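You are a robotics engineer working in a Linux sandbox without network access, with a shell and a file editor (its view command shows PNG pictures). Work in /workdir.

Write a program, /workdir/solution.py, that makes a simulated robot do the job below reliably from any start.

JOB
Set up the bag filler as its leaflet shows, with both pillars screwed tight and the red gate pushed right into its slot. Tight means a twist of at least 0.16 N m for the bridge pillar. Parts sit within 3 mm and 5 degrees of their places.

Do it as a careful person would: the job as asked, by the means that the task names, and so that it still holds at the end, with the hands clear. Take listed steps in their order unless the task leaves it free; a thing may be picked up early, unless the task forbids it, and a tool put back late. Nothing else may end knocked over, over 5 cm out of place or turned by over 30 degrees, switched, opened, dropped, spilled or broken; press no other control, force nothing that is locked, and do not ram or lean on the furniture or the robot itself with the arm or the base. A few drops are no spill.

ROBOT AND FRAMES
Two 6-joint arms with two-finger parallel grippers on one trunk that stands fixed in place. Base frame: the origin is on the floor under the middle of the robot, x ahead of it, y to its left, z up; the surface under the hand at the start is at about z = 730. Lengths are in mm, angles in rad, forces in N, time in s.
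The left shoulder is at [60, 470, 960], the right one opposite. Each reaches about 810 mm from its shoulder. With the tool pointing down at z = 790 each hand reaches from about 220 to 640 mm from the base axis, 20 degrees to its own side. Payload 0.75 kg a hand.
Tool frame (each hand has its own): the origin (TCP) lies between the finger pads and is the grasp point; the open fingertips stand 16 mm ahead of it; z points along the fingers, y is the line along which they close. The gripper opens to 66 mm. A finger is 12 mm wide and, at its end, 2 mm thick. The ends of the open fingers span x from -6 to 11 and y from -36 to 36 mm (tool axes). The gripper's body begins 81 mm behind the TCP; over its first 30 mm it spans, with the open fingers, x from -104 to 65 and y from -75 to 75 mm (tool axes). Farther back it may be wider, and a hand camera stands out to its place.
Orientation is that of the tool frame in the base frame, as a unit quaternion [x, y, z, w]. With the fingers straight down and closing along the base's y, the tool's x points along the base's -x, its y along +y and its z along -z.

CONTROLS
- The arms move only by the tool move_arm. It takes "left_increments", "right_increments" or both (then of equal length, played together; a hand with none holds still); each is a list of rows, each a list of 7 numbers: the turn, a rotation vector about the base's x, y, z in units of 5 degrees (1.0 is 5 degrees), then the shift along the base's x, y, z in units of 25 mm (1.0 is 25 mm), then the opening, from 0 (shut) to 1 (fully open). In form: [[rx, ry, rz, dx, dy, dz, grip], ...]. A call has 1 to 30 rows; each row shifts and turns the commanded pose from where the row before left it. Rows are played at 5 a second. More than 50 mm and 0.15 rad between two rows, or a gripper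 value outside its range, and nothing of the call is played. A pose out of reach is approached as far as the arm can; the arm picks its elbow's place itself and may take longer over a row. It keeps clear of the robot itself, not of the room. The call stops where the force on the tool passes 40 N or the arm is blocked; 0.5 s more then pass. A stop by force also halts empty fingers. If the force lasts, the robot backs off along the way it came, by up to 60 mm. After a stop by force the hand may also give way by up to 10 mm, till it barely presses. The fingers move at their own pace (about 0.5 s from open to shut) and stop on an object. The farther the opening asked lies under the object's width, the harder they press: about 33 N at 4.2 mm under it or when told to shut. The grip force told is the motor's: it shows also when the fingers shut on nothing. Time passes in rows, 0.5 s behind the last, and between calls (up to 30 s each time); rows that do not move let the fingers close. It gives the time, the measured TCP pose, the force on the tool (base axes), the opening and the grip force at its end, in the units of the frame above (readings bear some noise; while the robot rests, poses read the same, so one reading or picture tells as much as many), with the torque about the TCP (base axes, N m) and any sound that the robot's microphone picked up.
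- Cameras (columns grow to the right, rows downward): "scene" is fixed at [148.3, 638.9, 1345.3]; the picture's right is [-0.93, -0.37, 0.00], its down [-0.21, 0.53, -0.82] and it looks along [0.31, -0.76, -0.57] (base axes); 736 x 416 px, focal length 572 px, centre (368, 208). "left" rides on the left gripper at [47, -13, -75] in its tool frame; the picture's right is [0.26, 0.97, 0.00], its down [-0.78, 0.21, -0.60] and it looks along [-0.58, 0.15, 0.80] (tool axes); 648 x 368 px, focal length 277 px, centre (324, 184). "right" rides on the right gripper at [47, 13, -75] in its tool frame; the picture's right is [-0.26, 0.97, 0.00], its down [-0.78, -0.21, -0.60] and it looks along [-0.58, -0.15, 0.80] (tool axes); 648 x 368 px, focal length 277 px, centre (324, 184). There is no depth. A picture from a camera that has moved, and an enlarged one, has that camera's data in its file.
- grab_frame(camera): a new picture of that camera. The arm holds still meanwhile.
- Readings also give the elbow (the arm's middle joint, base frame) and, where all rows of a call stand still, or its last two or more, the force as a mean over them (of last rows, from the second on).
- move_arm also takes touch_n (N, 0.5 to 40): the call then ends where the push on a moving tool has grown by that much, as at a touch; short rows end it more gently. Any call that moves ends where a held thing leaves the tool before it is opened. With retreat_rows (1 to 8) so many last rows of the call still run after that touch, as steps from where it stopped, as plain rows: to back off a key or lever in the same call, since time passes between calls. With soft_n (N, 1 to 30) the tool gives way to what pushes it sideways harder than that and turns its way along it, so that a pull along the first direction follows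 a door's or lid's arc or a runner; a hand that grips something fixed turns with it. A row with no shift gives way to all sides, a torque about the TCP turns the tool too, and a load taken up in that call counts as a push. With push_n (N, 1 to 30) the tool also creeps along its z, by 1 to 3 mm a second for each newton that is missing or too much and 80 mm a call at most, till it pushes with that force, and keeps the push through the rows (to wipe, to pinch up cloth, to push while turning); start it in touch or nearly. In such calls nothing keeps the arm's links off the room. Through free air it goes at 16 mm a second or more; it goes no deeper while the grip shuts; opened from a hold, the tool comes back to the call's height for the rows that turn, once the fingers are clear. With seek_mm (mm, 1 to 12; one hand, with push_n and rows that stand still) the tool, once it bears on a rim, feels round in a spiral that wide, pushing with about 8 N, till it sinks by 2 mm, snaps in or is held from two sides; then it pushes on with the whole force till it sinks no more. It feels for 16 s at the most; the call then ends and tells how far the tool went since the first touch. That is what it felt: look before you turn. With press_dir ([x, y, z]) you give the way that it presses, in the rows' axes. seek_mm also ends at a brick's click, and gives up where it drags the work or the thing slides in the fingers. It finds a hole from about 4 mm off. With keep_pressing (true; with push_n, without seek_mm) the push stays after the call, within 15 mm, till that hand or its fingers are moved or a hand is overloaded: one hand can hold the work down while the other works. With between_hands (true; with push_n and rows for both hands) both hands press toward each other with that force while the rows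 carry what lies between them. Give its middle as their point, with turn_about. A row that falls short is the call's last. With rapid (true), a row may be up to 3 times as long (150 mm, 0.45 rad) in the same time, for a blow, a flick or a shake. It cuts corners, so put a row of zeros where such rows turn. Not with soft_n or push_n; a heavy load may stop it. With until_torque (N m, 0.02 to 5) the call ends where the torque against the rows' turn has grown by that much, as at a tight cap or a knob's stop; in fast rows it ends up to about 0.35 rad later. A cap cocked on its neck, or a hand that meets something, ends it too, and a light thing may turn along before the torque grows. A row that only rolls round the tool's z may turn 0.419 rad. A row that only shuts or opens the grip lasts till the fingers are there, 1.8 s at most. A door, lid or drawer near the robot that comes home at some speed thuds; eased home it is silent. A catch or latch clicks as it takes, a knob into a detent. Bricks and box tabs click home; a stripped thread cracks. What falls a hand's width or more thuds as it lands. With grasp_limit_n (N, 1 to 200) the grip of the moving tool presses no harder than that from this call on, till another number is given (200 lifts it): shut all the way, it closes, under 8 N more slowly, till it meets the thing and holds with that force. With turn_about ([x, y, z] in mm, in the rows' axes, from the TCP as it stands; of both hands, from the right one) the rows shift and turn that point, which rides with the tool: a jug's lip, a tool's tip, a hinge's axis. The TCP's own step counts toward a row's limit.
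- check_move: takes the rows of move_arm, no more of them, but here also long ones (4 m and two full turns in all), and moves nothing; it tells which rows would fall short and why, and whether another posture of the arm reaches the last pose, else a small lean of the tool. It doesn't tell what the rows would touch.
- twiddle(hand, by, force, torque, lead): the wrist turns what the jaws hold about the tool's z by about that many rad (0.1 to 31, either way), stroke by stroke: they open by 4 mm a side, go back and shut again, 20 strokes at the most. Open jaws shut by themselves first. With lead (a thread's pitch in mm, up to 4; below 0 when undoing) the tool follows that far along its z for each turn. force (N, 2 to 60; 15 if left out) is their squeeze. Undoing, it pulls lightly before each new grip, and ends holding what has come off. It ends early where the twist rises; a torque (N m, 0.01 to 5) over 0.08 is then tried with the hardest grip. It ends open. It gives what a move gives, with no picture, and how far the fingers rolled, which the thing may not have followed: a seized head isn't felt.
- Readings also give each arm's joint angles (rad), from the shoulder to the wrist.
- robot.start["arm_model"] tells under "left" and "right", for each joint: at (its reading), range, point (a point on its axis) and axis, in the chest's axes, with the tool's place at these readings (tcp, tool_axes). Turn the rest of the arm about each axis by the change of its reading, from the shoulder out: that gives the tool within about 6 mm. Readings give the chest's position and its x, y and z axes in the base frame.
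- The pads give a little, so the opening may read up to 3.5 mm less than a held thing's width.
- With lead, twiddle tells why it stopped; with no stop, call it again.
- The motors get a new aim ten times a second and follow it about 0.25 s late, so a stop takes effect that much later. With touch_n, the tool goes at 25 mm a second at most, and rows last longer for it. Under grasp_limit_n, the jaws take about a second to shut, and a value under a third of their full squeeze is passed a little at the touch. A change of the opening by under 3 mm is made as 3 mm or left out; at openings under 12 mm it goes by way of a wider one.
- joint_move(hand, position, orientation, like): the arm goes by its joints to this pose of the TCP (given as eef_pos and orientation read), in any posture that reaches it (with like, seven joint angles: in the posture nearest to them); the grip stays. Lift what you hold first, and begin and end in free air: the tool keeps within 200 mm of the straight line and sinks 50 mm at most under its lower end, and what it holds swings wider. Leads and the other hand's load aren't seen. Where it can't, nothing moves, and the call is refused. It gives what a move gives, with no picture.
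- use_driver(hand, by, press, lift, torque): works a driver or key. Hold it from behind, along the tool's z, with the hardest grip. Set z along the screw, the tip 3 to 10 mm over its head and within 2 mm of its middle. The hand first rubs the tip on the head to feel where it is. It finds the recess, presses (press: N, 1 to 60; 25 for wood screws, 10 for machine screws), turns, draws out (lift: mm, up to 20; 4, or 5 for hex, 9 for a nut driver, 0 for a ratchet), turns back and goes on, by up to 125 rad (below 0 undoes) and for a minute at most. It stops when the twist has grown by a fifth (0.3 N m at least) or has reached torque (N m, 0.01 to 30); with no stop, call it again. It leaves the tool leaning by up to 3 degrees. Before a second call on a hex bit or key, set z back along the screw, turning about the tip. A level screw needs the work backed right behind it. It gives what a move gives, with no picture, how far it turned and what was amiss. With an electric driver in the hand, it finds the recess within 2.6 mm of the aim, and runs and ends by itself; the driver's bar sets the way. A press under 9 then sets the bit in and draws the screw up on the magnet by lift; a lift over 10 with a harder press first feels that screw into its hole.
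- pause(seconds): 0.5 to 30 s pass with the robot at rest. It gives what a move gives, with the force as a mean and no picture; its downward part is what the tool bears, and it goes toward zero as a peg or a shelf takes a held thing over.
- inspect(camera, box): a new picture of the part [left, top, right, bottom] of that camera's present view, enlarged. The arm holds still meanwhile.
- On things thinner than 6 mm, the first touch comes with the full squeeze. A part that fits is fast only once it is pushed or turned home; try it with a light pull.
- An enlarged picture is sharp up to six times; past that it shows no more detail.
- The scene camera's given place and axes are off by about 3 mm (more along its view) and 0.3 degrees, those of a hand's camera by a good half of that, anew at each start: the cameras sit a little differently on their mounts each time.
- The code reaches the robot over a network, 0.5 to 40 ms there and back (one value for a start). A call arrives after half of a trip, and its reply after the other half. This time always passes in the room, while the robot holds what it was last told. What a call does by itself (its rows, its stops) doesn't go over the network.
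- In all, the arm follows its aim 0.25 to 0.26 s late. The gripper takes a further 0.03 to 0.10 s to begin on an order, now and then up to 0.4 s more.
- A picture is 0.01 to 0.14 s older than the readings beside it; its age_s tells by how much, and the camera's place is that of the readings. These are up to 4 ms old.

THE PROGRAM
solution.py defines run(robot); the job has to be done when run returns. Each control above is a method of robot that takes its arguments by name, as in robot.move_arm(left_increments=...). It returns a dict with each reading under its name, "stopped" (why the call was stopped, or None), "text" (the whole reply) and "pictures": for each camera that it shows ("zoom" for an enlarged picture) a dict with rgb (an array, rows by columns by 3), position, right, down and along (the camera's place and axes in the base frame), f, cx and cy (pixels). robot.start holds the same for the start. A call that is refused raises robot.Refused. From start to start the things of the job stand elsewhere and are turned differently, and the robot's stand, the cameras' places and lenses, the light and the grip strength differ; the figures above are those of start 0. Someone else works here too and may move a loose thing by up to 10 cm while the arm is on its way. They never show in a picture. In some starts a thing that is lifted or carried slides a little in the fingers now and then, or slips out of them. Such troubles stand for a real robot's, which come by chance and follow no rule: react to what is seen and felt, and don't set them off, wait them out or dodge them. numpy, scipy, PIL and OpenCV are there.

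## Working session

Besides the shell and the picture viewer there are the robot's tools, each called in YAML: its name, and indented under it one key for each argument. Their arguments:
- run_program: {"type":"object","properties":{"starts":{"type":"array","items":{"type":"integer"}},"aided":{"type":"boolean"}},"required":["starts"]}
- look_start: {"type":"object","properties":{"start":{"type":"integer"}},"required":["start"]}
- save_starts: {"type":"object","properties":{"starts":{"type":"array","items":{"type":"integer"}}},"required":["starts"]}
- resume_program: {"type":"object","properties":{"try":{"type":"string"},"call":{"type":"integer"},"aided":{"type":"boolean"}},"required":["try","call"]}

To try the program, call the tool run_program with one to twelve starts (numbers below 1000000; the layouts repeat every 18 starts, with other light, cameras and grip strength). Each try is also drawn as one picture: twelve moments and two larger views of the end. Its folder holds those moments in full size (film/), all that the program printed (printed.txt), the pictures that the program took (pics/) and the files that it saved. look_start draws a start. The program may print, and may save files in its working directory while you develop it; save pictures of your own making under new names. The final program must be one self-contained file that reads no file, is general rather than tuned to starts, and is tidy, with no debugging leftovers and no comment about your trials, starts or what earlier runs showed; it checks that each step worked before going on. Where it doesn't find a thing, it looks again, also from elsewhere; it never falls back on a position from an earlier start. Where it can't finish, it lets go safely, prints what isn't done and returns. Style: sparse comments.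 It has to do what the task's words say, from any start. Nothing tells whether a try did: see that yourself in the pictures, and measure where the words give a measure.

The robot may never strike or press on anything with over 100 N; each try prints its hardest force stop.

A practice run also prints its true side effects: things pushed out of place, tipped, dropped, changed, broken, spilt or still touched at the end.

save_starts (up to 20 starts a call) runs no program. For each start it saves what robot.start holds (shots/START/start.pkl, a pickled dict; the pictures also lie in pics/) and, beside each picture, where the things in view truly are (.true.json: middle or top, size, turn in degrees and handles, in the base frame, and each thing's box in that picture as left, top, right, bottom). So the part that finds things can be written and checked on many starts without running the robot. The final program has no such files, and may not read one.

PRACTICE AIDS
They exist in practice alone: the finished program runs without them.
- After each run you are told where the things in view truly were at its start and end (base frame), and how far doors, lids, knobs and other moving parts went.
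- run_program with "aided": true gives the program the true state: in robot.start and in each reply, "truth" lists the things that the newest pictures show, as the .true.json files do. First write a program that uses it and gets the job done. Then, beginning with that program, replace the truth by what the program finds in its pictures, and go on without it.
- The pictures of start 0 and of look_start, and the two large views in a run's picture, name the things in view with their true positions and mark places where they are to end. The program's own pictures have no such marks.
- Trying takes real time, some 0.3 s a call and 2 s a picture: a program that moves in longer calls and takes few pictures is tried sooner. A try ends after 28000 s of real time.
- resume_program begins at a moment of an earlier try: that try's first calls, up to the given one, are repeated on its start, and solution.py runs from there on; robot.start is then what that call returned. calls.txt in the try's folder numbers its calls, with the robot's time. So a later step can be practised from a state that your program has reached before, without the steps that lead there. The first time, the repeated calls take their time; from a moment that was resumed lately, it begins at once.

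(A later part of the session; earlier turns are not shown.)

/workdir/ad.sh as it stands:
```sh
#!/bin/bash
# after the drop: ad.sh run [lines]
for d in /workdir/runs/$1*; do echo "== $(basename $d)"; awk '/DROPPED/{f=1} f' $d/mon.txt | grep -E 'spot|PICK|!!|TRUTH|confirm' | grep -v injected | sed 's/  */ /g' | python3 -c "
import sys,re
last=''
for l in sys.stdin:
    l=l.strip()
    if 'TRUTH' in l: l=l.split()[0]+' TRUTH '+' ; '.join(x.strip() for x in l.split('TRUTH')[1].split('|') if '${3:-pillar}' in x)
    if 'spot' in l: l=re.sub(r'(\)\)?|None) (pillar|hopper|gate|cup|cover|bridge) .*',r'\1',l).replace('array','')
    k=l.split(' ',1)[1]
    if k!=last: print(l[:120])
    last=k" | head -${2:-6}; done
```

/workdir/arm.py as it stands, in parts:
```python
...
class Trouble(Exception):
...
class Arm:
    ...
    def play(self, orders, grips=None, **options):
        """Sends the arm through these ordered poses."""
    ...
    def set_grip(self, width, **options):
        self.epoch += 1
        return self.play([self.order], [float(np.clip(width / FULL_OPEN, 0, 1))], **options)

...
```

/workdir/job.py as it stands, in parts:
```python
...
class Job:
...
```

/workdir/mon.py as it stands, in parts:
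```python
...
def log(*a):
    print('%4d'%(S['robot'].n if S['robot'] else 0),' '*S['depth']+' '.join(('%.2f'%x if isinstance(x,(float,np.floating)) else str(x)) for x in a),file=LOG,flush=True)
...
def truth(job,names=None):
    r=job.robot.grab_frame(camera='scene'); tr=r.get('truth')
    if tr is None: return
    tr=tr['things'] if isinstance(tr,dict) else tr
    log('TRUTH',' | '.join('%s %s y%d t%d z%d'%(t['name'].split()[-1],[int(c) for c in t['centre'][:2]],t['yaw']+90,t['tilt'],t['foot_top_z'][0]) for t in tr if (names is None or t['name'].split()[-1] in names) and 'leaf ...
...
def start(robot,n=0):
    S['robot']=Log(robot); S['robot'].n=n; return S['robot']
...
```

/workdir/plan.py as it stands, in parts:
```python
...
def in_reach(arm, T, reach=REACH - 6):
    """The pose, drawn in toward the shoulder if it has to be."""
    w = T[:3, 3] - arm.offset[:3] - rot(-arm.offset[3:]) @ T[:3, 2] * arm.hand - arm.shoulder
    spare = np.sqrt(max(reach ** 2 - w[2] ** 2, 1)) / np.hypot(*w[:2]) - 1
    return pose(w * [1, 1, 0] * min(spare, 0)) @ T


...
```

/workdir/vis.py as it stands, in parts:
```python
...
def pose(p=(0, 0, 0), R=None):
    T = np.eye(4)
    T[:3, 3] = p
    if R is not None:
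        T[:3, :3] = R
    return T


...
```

View /workdir/tmp/a.png

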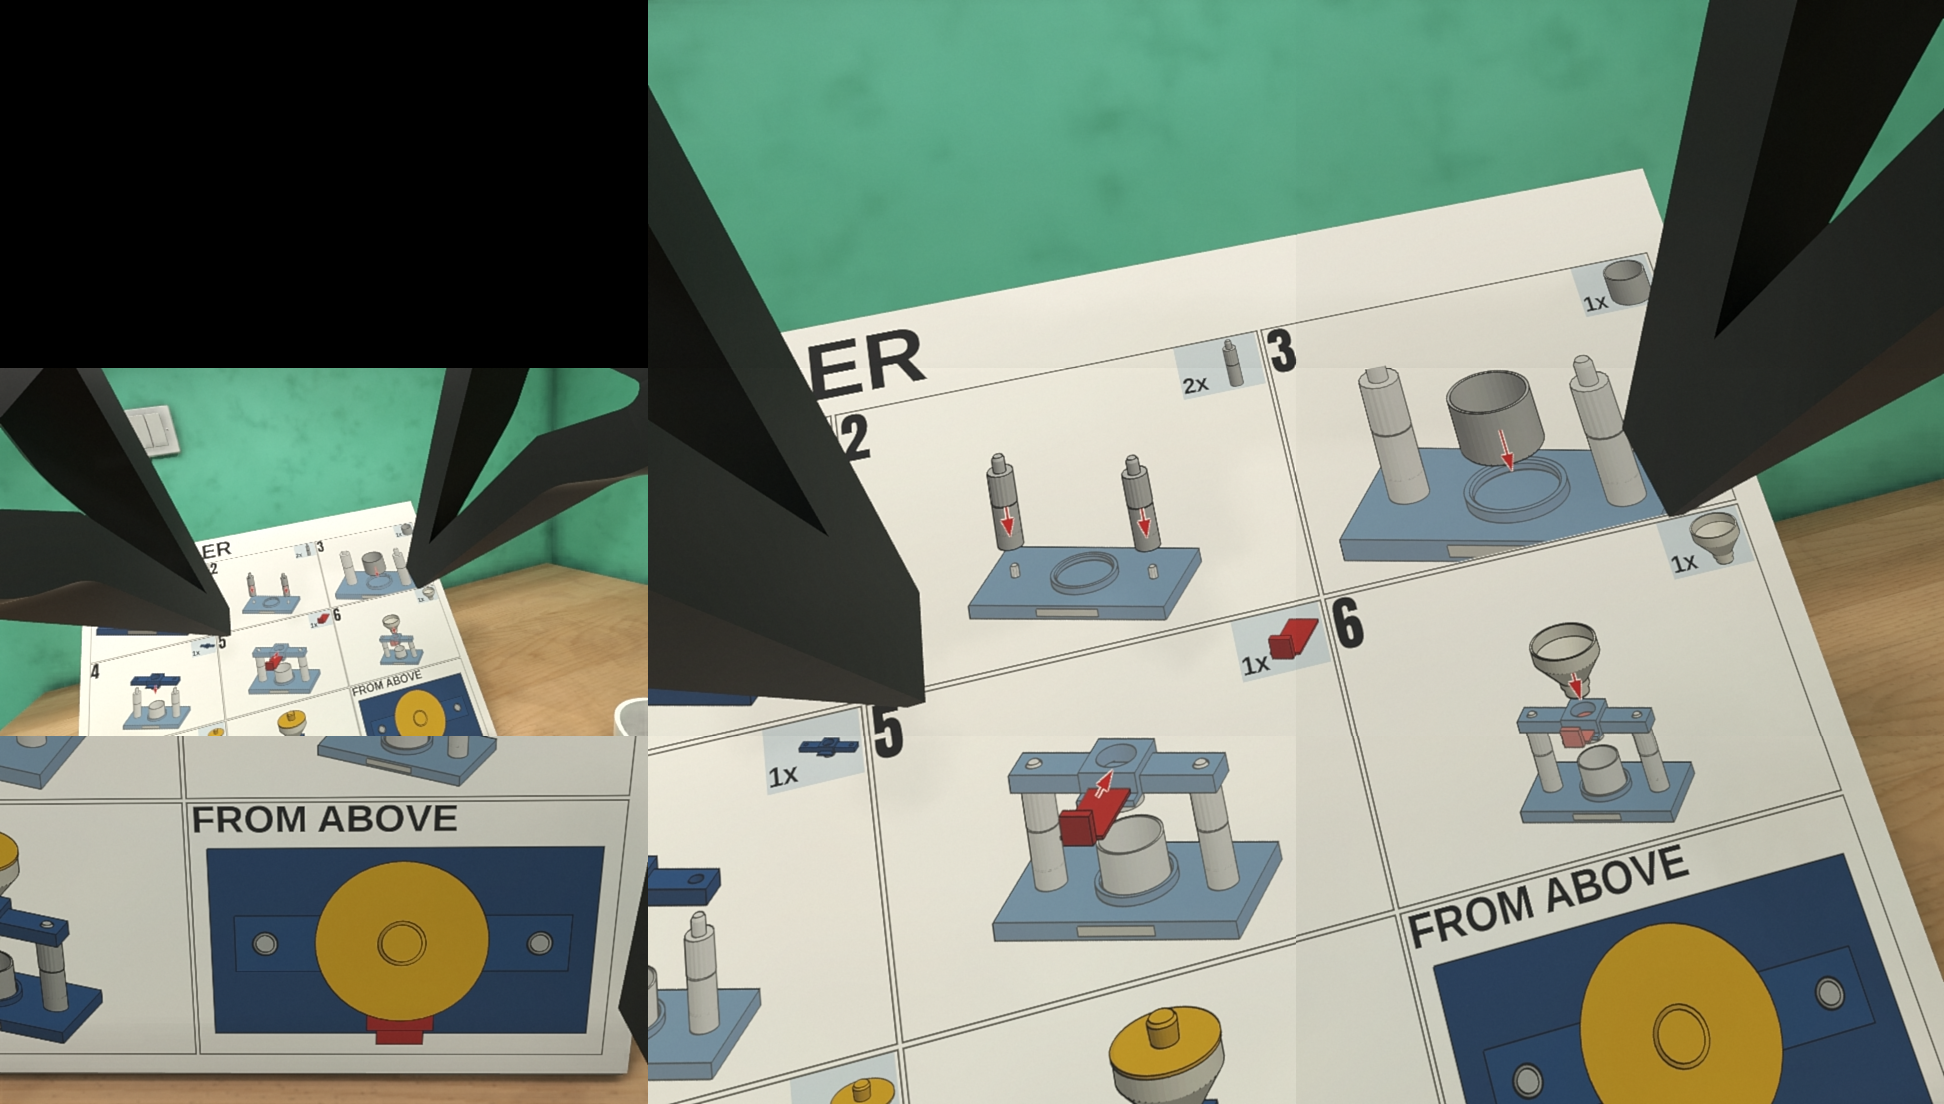

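```bash
cd /workdir && cp job.py tmp/job_v11.py && cat > inject.py <<'E'
"""dev driver: lets one kind of part fall once, then goes on with the job"""
from mon import *
def install(names,upto=None,off=(1,6),up=(0,14),tries=5,only=False):
    lift=Job.lift; todo=set(names)
    def f(job,arm):
        lift(job,arm)
        if arm.held.name in todo:
            todo.discard(arm.held.name); rng=np.random.default_rng(int(abs(job.board.T[0,3]*1000))%100000)
            a=rng.uniform(0,7); r=rng.uniform(*off)
            arm.go(in_reach(arm,pose((r*np.cos(a),r*np.sin(a),rng.uniform(*up)))@arm.pose),8)
            w=arm.width; arm.play([arm.order],[(w+5)/66]); arm.play([arm.order]*3); arm.set_grip(0); arm.play([arm.order]*8)
            log('** DROPPED',arm.held.name); raise Trouble('injected drop')
    Job.lift=f
    att=Job.attempt; Job.attempt=lambda job,*a: att(job,*a,tries=tries)
    if only: Job.screw=lambda job,p,stud: None
    if upto:
        steps=Job.steps; Job.steps=lambda job: steps(job)[:upto]+steps(job)[-1:]
def go(robot):
    try: J.run(start(robot))
    except: log(traceback.format_exc())
    class R: robot=S['robot']
    truth(R); log('END')
E
cat > solution.py <<'E'
import sys; sys.path.insert(0,'/workdir')
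from inject import *
install(['pillar'],2,only=True)
run=go
E
```

```text
(no output)
```

run_program:
  starts: [1,2,3,4,5,6,7,8,9,10,11,12]
  aided: true

```text
start 1: the program ran to its end; ended at 214 s after 207 calls; force stops 0; side effects: none; picture: runs/073_start1/film.png
truly, at the start (base frame, mm): catch cup middle [401.0, 70.0, 758.0], turned -46.0 degrees; hopper bridge middle [362.0, -74.0, 759.0], turned -4.0 degrees; slide gate middle [406.0, 178.0, 763.0], turned -90.0 degrees; button hopper middle [540.0, -240.0, 782.0], turned -90.0 degrees; hopper cover middle [358.0, -227.0, 754.0], turned 60.0 degrees; bridge pillar middle [550.0, 165.0, 788.0], turned -90.0 degrees; bridge pillar middle [550.0, 105.0, 788.0], turned -90.0 degrees; filler board middle [450.0, -50.0, 744.0], turned -90.0 degrees; filler base middle [510.0, -50.0, 753.0], turned -90.0 degrees
truly, at the end (base frame, mm): catch cup middle [401.0, 70.0, 758.0], turned -46.0 degrees; hopper bridge middle [362.0, -74.0, 759.0], turned -4.0 degrees; slide gate middle [406.0, 178.0, 763.0], turned -90.0 degrees; button hopper middle [540.0, -240.0, 782.0], turned -90.0 degrees; hopper cover middle [358.0, -227.0, 754.0], turned 60.0 degrees; bridge pillar middle [510.0, -118.0, 810.0], turned -157.0 degrees; bridge pillar middle [550.0, 105.0, 788.0], turned -90.0 degrees
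The bag filler is set up.

start 2: the program ran to its end; ended at 95 s after 72 calls; force stops 0; side effects: none; picture: runs/073_start2/film.png
truly, at the start (base frame, mm): catch cup middle [370.0, 53.0, 758.0], turned -90.0 degrees; hopper bridge middle [297.0, 6.0, 758.0], turned -94.0 degrees; slide gate middle [355.0, 128.0, 763.0], turned -90.0 degrees; button hopper middle [490.0, -290.0, 782.0], turned -90.0 degrees; hopper cover middle [283.0, -206.0, 754.0], turned -161.0 degrees; bridge pillar middle [500.0, 115.0, 788.0], turned -90.0 degrees; bridge pillar middle [500.0, 55.0, 788.0], turned -90.0 degrees; filler board middle [400.0, -100.0, 744.0], turned -90.0 degrees; filler base middle [460.0, -100.0, 753.0], turned -90.0 degrees; bag filler leaflet middle [695.0, -14.0, 863.0], turned -93.0 degrees
truly, at the end (base frame, mm): catch cup middle [370.0, 53.0, 758.0], turned -90.0 degrees; hopper bridge middle [297.0, 6.0, 758.0], turned -94.0 degrees; slide gate middle [355.0, 128.0, 763.0], turned -90.0 degrees; button hopper middle [490.0, -290.0, 782.0], turned -90.0 degrees; hopper cover middle [283.0, -206.0, 754.0], turned -161.0 degrees; bridge pillar middle [500.0, 115.0, 788.0], turned -90.0 degrees; bridge pillar middle [460.0, -168.0, 810.0], turned -124.0 degrees; filler board middle [400.0, -100.0, 744.0], turned -90.0 degrees; filler base middle [460.0, -100.0, 753.0], turned -90.0 degrees
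The bag filler is set up.

start 3: the program ran to its end; ended at 164 s after 118 calls; force stops 0; side effects: none; picture: runs/073_start3/film.png
truly, at the start (base frame, mm): catch cup middle [370.0, 153.0, 758.0], turned -90.0 degrees; hopper bridge middle [320.0, 0.0, 760.0], turned -90.0 degrees; slide gate middle [356.0, 228.0, 763.0], turned -90.0 degrees; button hopper middle [490.0, -190.0, 782.0], turned -90.0 degrees; hopper cover middle [350.0, -190.0, 754.0], turned -90.0 degrees; bridge pillar middle [500.0, 215.0, 788.0], turned -90.0 degrees; bridge pillar middle [500.0, 155.0, 788.0], turned -90.0 degrees; filler board middle [400.0, 0.0, 744.0], turned -90.0 degrees; filler base middle [460.0, 0.0, 753.0], turned -90.0 degrees; bag filler leaflet middle [696.0, 85.0, 863.0], turned -85.0 degrees
truly, at the end (base frame, mm): catch cup middle [370.0, 153.0, 758.0], turned -90.0 degrees; hopper bridge middle [320.0, 0.0, 760.0], turned -90.0 degrees; slide gate middle [356.0, 228.0, 763.0], turned -90.0 degrees; button hopper middle [490.0, -190.0, 782.0], turned -90.0 degrees; hopper cover middle [350.0, -190.0, 754.0], turned -90.0 degrees; bridge pillar middle [500.0, 215.0, 788.0], turned -90.0 degrees; bridge pillar middle [460.0, -68.0, 810.0], turned -28.0 degrees
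The bag filler is set up.

start 4: the program ran to its end; ended at 108 s after 83 calls; force stops 0; side effects: none; picture: runs/073_start4/film.png
truly, at the start (base frame, mm): catch cup middle [420.0, 153.0, 758.0], turned -90.0 degrees; hopper bridge middle [370.0, 0.0, 760.0], turned -90.0 degrees; slide gate middle [406.0, 228.0, 763.0], turned -90.0 degrees; button hopper middle [540.0, -190.0, 782.0], turned -90.0 degrees; hopper cover middle [379.0, -180.0, 754.0], turned 103.0 degrees; bridge pillar middle [550.0, 215.0, 788.0], turned -90.0 degrees; bridge pillar middle [550.0, 155.0, 788.0], turned -90.0 degrees; filler board middle [450.0, 0.0, 744.0], turned -90.0 degrees; filler base middle [510.0, 0.0, 753.0], turned -90.0 degrees
truly, at the end (base frame, mm): catch cup middle [420.0, 153.0, 758.0], turned -90.0 degrees; hopper bridge middle [370.0, 0.0, 760.0], turned -90.0 degrees; slide gate middle [406.0, 228.0, 763.0], turned -90.0 degrees; button hopper middle [540.0, -190.0, 782.0], turned -90.0 degrees; hopper cover middle [379.0, -180.0, 754.0], turned 103.0 degrees; bridge pillar middle [550.0, 215.0, 788.0], turned -90.0 degrees; bridge pillar middle [510.0, -68.0, 810.0], turned -157.0 degrees
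The bag filler is set up.

start 5: the program ran to its end; ended at 144 s after 118 calls; force stops 0; side effects: none; picture: runs/073_start5/film.png
truly, at the start (base frame, mm): catch cup middle [420.0, 103.0, 758.0], turned -90.0 degrees; hopper bridge middle [370.0, -50.0, 760.0], turned -90.0 degrees; slide gate middle [406.0, 178.0, 763.0], turned -90.0 degrees; button hopper middle [540.0, -240.0, 782.0], turned -90.0 degrees; hopper cover middle [330.0, -206.0, 754.0], turned -163.0 degrees; bridge pillar middle [550.0, 165.0, 788.0], turned -90.0 degrees; bridge pillar middle [550.0, 105.0, 788.0], turned -90.0 degrees; filler board middle [450.0, -50.0, 744.0], turned -90.0 degrees; filler base middle [510.0, -50.0, 753.0], turned -90.0 degrees; bag filler leaflet middle [736.0, -89.0, 863.0], turned -86.0 degrees
truly, at the end (base frame, mm): catch cup middle [420.0, 103.0, 758.0], turned -90.0 degrees; hopper bridge middle [370.0, -50.0, 760.0], turned -90.0 degrees; slide gate middle [406.0, 178.0, 763.0], turned -90.0 degrees; button hopper middle [540.0, -240.0, 782.0], turned -90.0 degrees; hopper cover middle [330.0, -206.0, 754.0], turned -163.0 degrees; bridge pillar middle [510.0, -118.0, 810.0], turned -141.0 degrees; bridge pillar middle [550.0, 105.0, 788.0], turned -90.0 degrees
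The bag filler is set up.

start 6: the program ran to its end; ended at 543 s after 267 calls; force stops 0; side effects: none; picture: runs/073_start6/film.png
truly, at the start (base frame, mm): catch cup middle [478.0, 44.0, 758.0], turned -121.0 degrees; hopper bridge middle [370.0, -100.0, 760.0], turned -90.0 degrees; slide gate middle [406.0, 128.0, 763.0], turned -90.0 degrees; button hopper middle [540.0, -290.0, 782.0], turned -90.0 degrees; hopper cover middle [400.0, -273.0, 754.0], turned 113.0 degrees; bridge pillar middle [550.0, 115.0, 788.0], turned -90.0 degrees; bridge pillar middle [550.0, 55.0, 788.0], turned -90.0 degrees; filler board middle [450.0, -100.0, 744.0], turned -90.0 degrees; filler base middle [510.0, -100.0, 753.0], turned -90.0 degrees
truly, at the end (base frame, mm): catch cup middle [478.0, 44.0, 758.0], turned -121.0 degrees; hopper bridge middle [370.0, -100.0, 760.0], turned -90.0 degrees; slide gate middle [406.0, 128.0, 763.0], turned -90.0 degrees; button hopper middle [540.0, -290.0, 782.0], turned -90.0 degrees; hopper cover middle [400.0, -273.0, 754.0], turned 113.0 degrees; bridge pillar middle [643.0, 117.0, 742.0], turned -176.0 degrees; bridge pillar middle [550.0, 55.0, 788.0], turned -90.0 degrees; filler board middle [450.0, -100.0, 744.0], turned -90.0 degrees
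Not done: the right pillar (not found: pillar).

start 7: the program ran to its end; ended at 93 s after 73 calls; force stops 0; side effects: none; picture: runs/073_start7/film.png
truly, at the start (base frame, mm): catch cup middle [422.0, -5.0, 758.0], turned -90.0 degrees; hopper bridge middle [320.0, -150.0, 760.0], turned -90.0 degrees; slide gate middle [356.0, 78.0, 763.0], turned -90.0 degrees; button hopper middle [490.0, -340.0, 782.0], turned -90.0 degrees; hopper cover middle [337.0, -355.0, 754.0], turned -49.0 degrees; bridge pillar middle [500.0, 65.0, 788.0], turned -90.0 degrees; bridge pillar middle [500.0, 5.0, 788.0], turned -90.0 degrees; filler base middle [460.0, -150.0, 753.0], turned -90.0 degrees; filler board middle [400.0, -150.0, 744.0], turned -90.0 degrees; bag filler leaflet middle [700.0, -56.0, 863.0], turned -96.0 degrees
truly, at the end (base frame, mm): catch cup middle [422.0, -5.0, 758.0], turned -90.0 degrees; hopper bridge middle [320.0, -150.0, 760.0], turned -90.0 degrees; slide gate middle [356.0, 78.0, 763.0], turned -90.0 degrees; button hopper middle [490.0, -340.0, 782.0], turned -90.0 degrees; hopper cover middle [337.0, -355.0, 754.0], turned -48.0 degrees; bridge pillar middle [500.0, 65.0, 788.0], turned -90.0 degrees; bridge pillar middle [460.0, -218.0, 810.0], turned -125.0 degrees; filler board middle [400.0, -150.0, 744.0], turned -90.0 degrees; filler base middle [460.0, -150.0, 753.0], turned -90.0 degrees
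The bag filler is set up.

start 8: the program ran to its end; ended at 138 s after 109 calls; force stops 0; side effects: none; picture: runs/073_start8/film.png
truly, at the start (base frame, mm): catch cup middle [420.0, 103.0, 758.0], turned -90.0 degrees; hopper bridge middle [370.0, -50.0, 760.0], turned -90.0 degrees; slide gate middle [406.0, 178.0, 763.0], turned -90.0 degrees; button hopper middle [540.0, -240.0, 782.0], turned -90.0 degrees; hopper cover middle [345.0, -231.0, 754.0], turned -151.0 degrees; bridge pillar middle [550.0, 165.0, 788.0], turned -90.0 degrees; bridge pillar middle [550.0, 105.0, 788.0], turned -90.0 degrees; filler board middle [450.0, -50.0, 744.0], turned -90.0 degrees; filler base middle [510.0, -50.0, 753.0], turned -90.0 degrees
truly, at the end (base frame, mm): catch cup middle [420.0, 103.0, 758.0], turned -90.0 degrees; hopper bridge middle [370.0, -50.0, 760.0], turned -90.0 degrees; slide gate middle [406.0, 178.0, 763.0], turned -90.0 degrees; button hopper middle [540.0, -240.0, 782.0], turned -90.0 degrees; hopper cover middle [345.0, -231.0, 754.0], turned -151.0 degrees; bridge pillar middle [510.0, -118.0, 810.0], turned -129.0 degrees; bridge pillar middle [550.0, 105.0, 788.0], turned -90.0 degrees
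The bag filler is set up.

start 9: the program ran to its end; ended at 106 s after 84 calls; force stops 0; side effects: none; picture: runs/073_start9/film.png
truly, at the start (base frame, mm): catch cup middle [370.0, 53.0, 758.0], turned -90.0 degrees; hopper bridge middle [320.0, -100.0, 760.0], turned -90.0 degrees; slide gate middle [356.0, 128.0, 763.0], turned -90.0 degrees; button hopper middle [490.0, -290.0, 782.0], turned -90.0 degrees; hopper cover middle [364.0, -270.0, 754.0], turned 94.0 degrees; bridge pillar middle [500.0, 115.0, 788.0], turned -90.0 degrees; bridge pillar middle [500.0, 55.0, 788.0], turned -90.0 degrees; filler board middle [400.0, -100.0, 744.0], turned -90.0 degrees; filler base middle [460.0, -100.0, 753.0], turned -90.0 degrees
truly, at the end (base frame, mm): catch cup middle [370.0, 53.0, 758.0], turned -90.0 degrees; hopper bridge middle [320.0, -100.0, 760.0], turned -90.0 degrees; slide gate middle [356.0, 128.0, 763.0], turned -90.0 degrees; button hopper middle [490.0, -290.0, 782.0], turned -90.0 degrees; hopper cover middle [364.0, -270.0, 754.0], turned 94.0 degrees; bridge pillar middle [500.0, 115.0, 788.0], turned -90.0 degrees; bridge pillar middle [460.0, -168.0, 810.0], turned -174.0 degrees; filler board middle [400.0, -100.0, 744.0], turned -90.0 degrees; filler base middle [460.0, -100.0, 753.0], turned -90.0 degrees
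The bag filler is set up.

start 10: the program ran to its end; ended at 560 s after 258 calls; force stops 0; side effects: none; picture: runs/073_start10/film.png
truly, at the start (base frame, mm): catch cup middle [436.0, 97.0, 758.0], turned -54.0 degrees; hopper bridge middle [355.0, -45.0, 758.0], turned 47.0 degrees; slide gate middle [406.0, 178.0, 763.0], turned -90.0 degrees; button hopper middle [540.0, -240.0, 782.0], turned -90.0 degrees; hopper cover middle [357.0, -187.0, 754.0], turned 0.0 degrees; bridge pillar middle [550.0, 165.0, 788.0], turned -90.0 degrees; bridge pillar middle [550.0, 105.0, 788.0], turned -90.0 degrees; filler board middle [450.0, -50.0, 744.0], turned -90.0 degrees; filler base middle [510.0, -50.0, 753.0], turned -90.0 degrees; bag filler leaflet middle [780.0, 2.0, 863.0], turned -95.0 degrees
truly, at the end (base frame, mm): catch cup middle [436.0, 97.0, 758.0], turned -54.0 degrees; hopper bridge middle [355.0, -45.0, 758.0], turned 47.0 degrees; slide gate middle [405.0, 178.0, 763.0], turned -90.0 degrees; button hopper middle [540.0, -240.0, 782.0], turned -90.0 degrees; hopper cover middle [357.0, -187.0, 754.0], turned 0.0 degrees; bridge pillar middle [662.0, 245.0, 742.0], turned 51.0 degrees; bridge pillar middle [550.0, 105.0, 788.0], turned -90.0 degrees
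Not done: the right pillar (not found: pillar).

start 11: the program ran to its end; ended at 93 s after 71 calls; force stops 0; side effects: none; picture: runs/073_start11/film.png
truly, at the start (base frame, mm): catch cup middle [400.0, 45.0, 758.0], turned -56.0 degrees; hopper bridge middle [320.0, -100.0, 760.0], turned -90.0 degrees; slide gate middle [355.0, 128.0, 763.0], turned -90.0 degrees; button hopper middle [490.0, -290.0, 782.0], turned -90.0 degrees; hopper cover middle [376.0, -280.0, 754.0], turned 176.0 degrees; bridge pillar middle [500.0, 115.0, 788.0], turned -90.0 degrees; bridge pillar middle [500.0, 55.0, 788.0], turned -90.0 degrees; filler board middle [400.0, -100.0, 744.0], turned -90.0 degrees; filler base middle [460.0, -100.0, 753.0], turned -90.0 degrees
truly, at the end (base frame, mm): catch cup middle [400.0, 45.0, 758.0], turned -56.0 degrees; hopper bridge middle [320.0, -100.0, 760.0], turned -90.0 degrees; slide gate middle [355.0, 128.0, 763.0], turned -90.0 degrees; button hopper middle [490.0, -290.0, 782.0], turned -90.0 degrees; hopper cover middle [376.0, -280.0, 754.0], turned 176.0 degrees; bridge pillar middle [500.0, 115.0, 788.0], turned -90.0 degrees; bridge pillar middle [460.0, -168.0, 810.0], turned -63.0 degrees; filler board middle [400.0, -100.0, 744.0], turned -90.0 degrees; filler base middle [460.0, -100.0, 753.0], turned -90.0 degrees
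The bag filler is set up.

start 12: the program ran to its end; ended at 101 s after 73 calls; force stops 0; side effects: none; picture: runs/073_start12/film.png
truly, at the start (base frame, mm): catch cup middle [415.0, 139.0, 758.0], turned 178.0 degrees; hopper bridge middle [309.0, 14.0, 760.0], turned 95.0 degrees; slide gate middle [356.0, 228.0, 763.0], turned -90.0 degrees; button hopper middle [490.0, -190.0, 782.0], turned -90.0 degrees; hopper cover middle [313.0, -189.0, 754.0], turned 116.0 degrees; bridge pillar middle [500.0, 215.0, 788.0], turned -90.0 degrees; bridge pillar middle [500.0, 155.0, 788.0], turned -90.0 degrees; filler board middle [400.0, 0.0, 744.0], turned -90.0 degrees; filler base middle [460.0, 0.0, 753.0], turned -90.0 degrees; bag filler leaflet middle [729.0, -43.0, 863.0], turned -106.0 degrees
truly, at the end (base frame, mm): catch cup middle [415.0, 139.0, 758.0], turned 178.0 degrees; hopper bridge middle [309.0, 14.0, 760.0], turned 95.0 degrees; slide gate middle [356.0, 228.0, 763.0], turned -90.0 degrees; button hopper middle [490.0, -190.0, 782.0], turned -90.0 degrees; hopper cover middle [313.0, -189.0, 754.0], turned 116.0 degrees; bridge pillar middle [500.0, 215.0, 788.0], turned -90.0 degrees; bridge pillar middle [460.0, -68.0, 810.0], turned -42.0 degrees
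The bag filler is set up.
```

```bash
cd /workdir && cp tmp/final_v3.py solution.py && ./ad.sh 073 7
```

```text
== 073_start1
46 TRUTH pillar [551, 160] y-2 t1 z755 ; pillar [550, 105] y0 t0 z739
74 PICK pillar 1 right t12 w24 az59>35 to [ 518. -117. 760.] cost 0.3
115 !! lift Trouble the pillar slid in the fingers
116 TRUTH pillar [333, 36] y-34 t0 z739 ; pillar [550, 105] y0 t0 z739
118 PICK pillar 1 right t12 w24 az59>35 to [ 518. -117. 760.] cost 0.3
158 !! lift Trouble the pillar slid in the fingers
159 TRUTH pillar [332, 36] y-42 t0 z739 ; pillar [550, 105] y0 t0 z739
== 073_start10
39 TRUTH pillar [662, 245] y141 t90 z727 ; pillar [550, 105] y0 t0 z739
50 spot pillar None
92 !! survey Trouble not found: pillar
93 TRUTH pillar [662, 245] y141 t90 z727 ; pillar [550, 105] y0 t0 z739
103 spot pillar None
145 !! survey Trouble not found: pillar
146 TRUTH pillar [662, 245] y141 t90 z727 ; pillar [550, 105] y0 t0 z739
== 073_start11
41 TRUTH pillar [500, 115] y0 t0 z739 ; pillar [497, 59] y2 t1 z756
67 confirm pillar [-0.02 -0.18 -0.43 0.11 -0.02 -0. ] pillar 0.96/78 pillar 0.96/78 pillar 0.96/78
68 TRUTH pillar [500, 115] y0 t0 z739 ; pillar [460, -168] y27 t0 z760
== 073_start12
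42 TRUTH pillar [500, 215] y0 t0 z739 ; pillar [496, 157] y-1 t1 z756
69 confirm pillar [-0.11 0.32 0.12 0.01 0.09 -0. ] pillar 0.94/73 pillar 0.92/73 pillar 0.94/74
70 TRUTH pillar [500, 215] y0 t0 z739 ; pillar [460, -68] y48 t0 z760
== 073_start2
44 TRUTH pillar [500, 115] y0 t0 z739 ; pillar [503, 55] y2 t1 z755
68 confirm pillar [-0.25 -0.35 -0.21 -0.01 -0.09 -0. ] pillar 1.00/74 pillar 1.00/74 pillar 1.00/74
69 TRUTH pillar [500, 115] y0 t0 z739 ; pillar [460, -168] y-34 t0 z760
== 073_start3
38 TRUTH pillar [500, 215] y0 t0 z739 ; pillar [479, 147] y5 t31 z743
49 spot pillar None
57 spot pillar (([501.69, 152.83, 751.44]), -3)
57 PICK pillar 1 left t36 w24 az-103>-48 to [459. -71. 760.] cost 1.4
114 confirm pillar [-0.52 0.69 0.32 0.26 0.21 -0. ] pillar 0.92/108 pillar 0.91/107 pillar 0.92/108
115 TRUTH pillar [500, 215] y0 t0 z739 ; pillar [460, -68] y62 t0 z760
118 TRUTH pillar [460, -68] y62 t0 z760
== 073_start4
48 TRUTH pillar [550, 215] y0 t0 z739 ; pillar [548, 157] y2 t0 z755
79 confirm pillar [-0.28 0.38 0.33 0.07 -0.06 0. ] pillar 0.92/73 pillar 0.94/74 pillar 0.92/73
80 TRUTH pillar [550, 215] y0 t0 z739 ; pillar [510, -68] y-67 t0 z760
== 073_start5
41 TRUTH pillar [550, 163] y-3 t3 z755 ; pillar [550, 105] y0 t0 z739
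72 PICK pillar 1 right t12 w24 az60>35 to [ 514. -116. 760.] cost 0.3
114 confirm pillar [ 0.04 -0. -0.17 0.14 -0.19 0. ] pillar 0.93/149 pillar 0.93/148 pillar 0.93/148
115 TRUTH pillar [510, -118] y-51 t0 z760 ; pillar [550, 105] y0 t0 z739
== 073_start6
48 TRUTH pillar [643, 117] y-86 t90 z730 ; pillar [550, 55] y0 t0 z739
59 spot pillar None
101 !! survey Trouble not found: pillar
102 TRUTH pillar [643, 117] y-86 t90 z730 ; pillar [550, 55] y0 t0 z739
112 spot pillar None
154 !! survey Trouble not found: pillar
155 TRUTH pillar [643, 117] y-86 t90 z730 ; pillar [550, 55] y0 t0 z739
== 073_start7
44 TRUTH pillar [500, 65] y0 t0 z739 ; pillar [503, 4] y0 t1 z755
69 confirm pillar [-0.55 -0.29 -0.19 -0.06 0.17 0. ] pillar 0.97/105 pillar 0.97/105 pillar 0.97/105
70 TRUTH pillar [500, 65] y0 t0 z739 ; pillar [460, -218] y-35 t0 z760
== 073_start8
40 TRUTH pillar [556, 168] y-3 t1 z755 ; pillar [550, 105] y0 t0 z739
67 PICK pillar 1 right t12 w24 az59>35 to [ 505. -108. 760.] cost 0.4
105 confirm pillar [ 0.2 0.01 -0.25 0.08 -0.03 0. ] pillar 0.95/156 pillar 0.95/156 pillar 0.95/156
106 TRUTH pillar [510, -118] y-39 t0 z760 ; pillar [550, 105] y0 t0 z739
== 073_start9
40 TRUTH pillar [500, 115] y0 t0 z739 ; pillar [500, 55] y0 t0 z739
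78 confirm pillar [-0.3 0.25 -0.16 -0.02 0. -0. ] pillar 0.93/54 pillar 0.90/52 pillar 0.90/52
79 TRUTH pillar [500, 115] y0 t0 z739 ; pillar [460, -168] y-84 t0 z760
```

```bash
cd /workdir && cat build.py && python3 build.py && wc -l solution.py && awk 'length>140' solution.py | wc -l && python3 -c "import solution; print('ok')" && cmp job.py tmp/job_v11.py && diff <(cat tmp/final_v3.py) solution.py | head -150
```

```text
"""Joins the modules into one self-contained file."""
import re,sys
HEAD='''"""Sets up the bag filler: pillars, cup, bridge, gate, hopper and cover, in the leaflet's order.

Each hand camera is matched against edge models of the board and the parts. That tells where the parts are, and where
the hand truly is, which the joint readings give only roughly.
"""
from collections import namedtuple
from contextlib import suppress
from functools import lru_cache

import cv2
import numpy as np
from scipy.linalg import block_diag
from scipy.spatial.transform import Rotation
'''
out=HEAD
for f,title in (('vis.py','Geometry and vision'),('arm.py','The arms'),('plan.py','Planning'),('job.py','The job')):
    body=re.sub(r'^(from|import) .*\n','',open(f).read(),flags=re.M).strip('\n')
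    out+=('\n' if f=='vis.py' else '\n\n')+'# %s\n\n'%title+body+'\n'
open(sys.argv[1] if len(sys.argv)>1 else 'solution.py','w').write(out)
1696 solution.py
0
ok
967c967
< SEATED, TIGHT = .13, .28
---
> SEATED, TIGHT = .15, .36
1557c1557
<         turned, wanted, whole_thread = 0.0, TIGHT, THREAD / PITCH * 2 * np.pi
---
>         turned, firm_strokes, whole_thread = 0.0, 0, THREAD / PITCH * 2 * np.pi
1563,1564c1563,1566
<                 twist = self.tighten(arm, hand, wanted, min(sweep, .75))
<                 if twist >= wanted:
---
>                 # The twist reads roughly, so unless it is clearly enough the pillar gets all that the fingers can give.
>                 twist = self.tighten(arm, hand, min(sweep, .85))
>                 firm_strokes += twist > SEATED
>                 if twist >= TIGHT or firm_strokes == 3:
1566d1567
<                 wanted = max(wanted - .02 * (twist > SEATED), TIGHT - .06)
1597c1598
<     def tighten(self, arm, hand, wanted, most):
---
>     def tighten(self, arm, hand, most):
1601,1602c1602,1603
<         while best < wanted and turned < most:
<             turned += .045 if len(twists) > 1 and twists[-1] < SEATED else .015
---
>         while best < TIGHT and turned < most - .02:
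>             turned += .035
```

```bash
cd /workdir && cp solution.py tmp/final_v4.py && md5sum solution.py && grep -n "open(\|truth\|np.load\|pickle\|imwrite\|imread" solution.py | head
```

```text
73aec416ef483860800aefdbebb5dca0  solution.py
```

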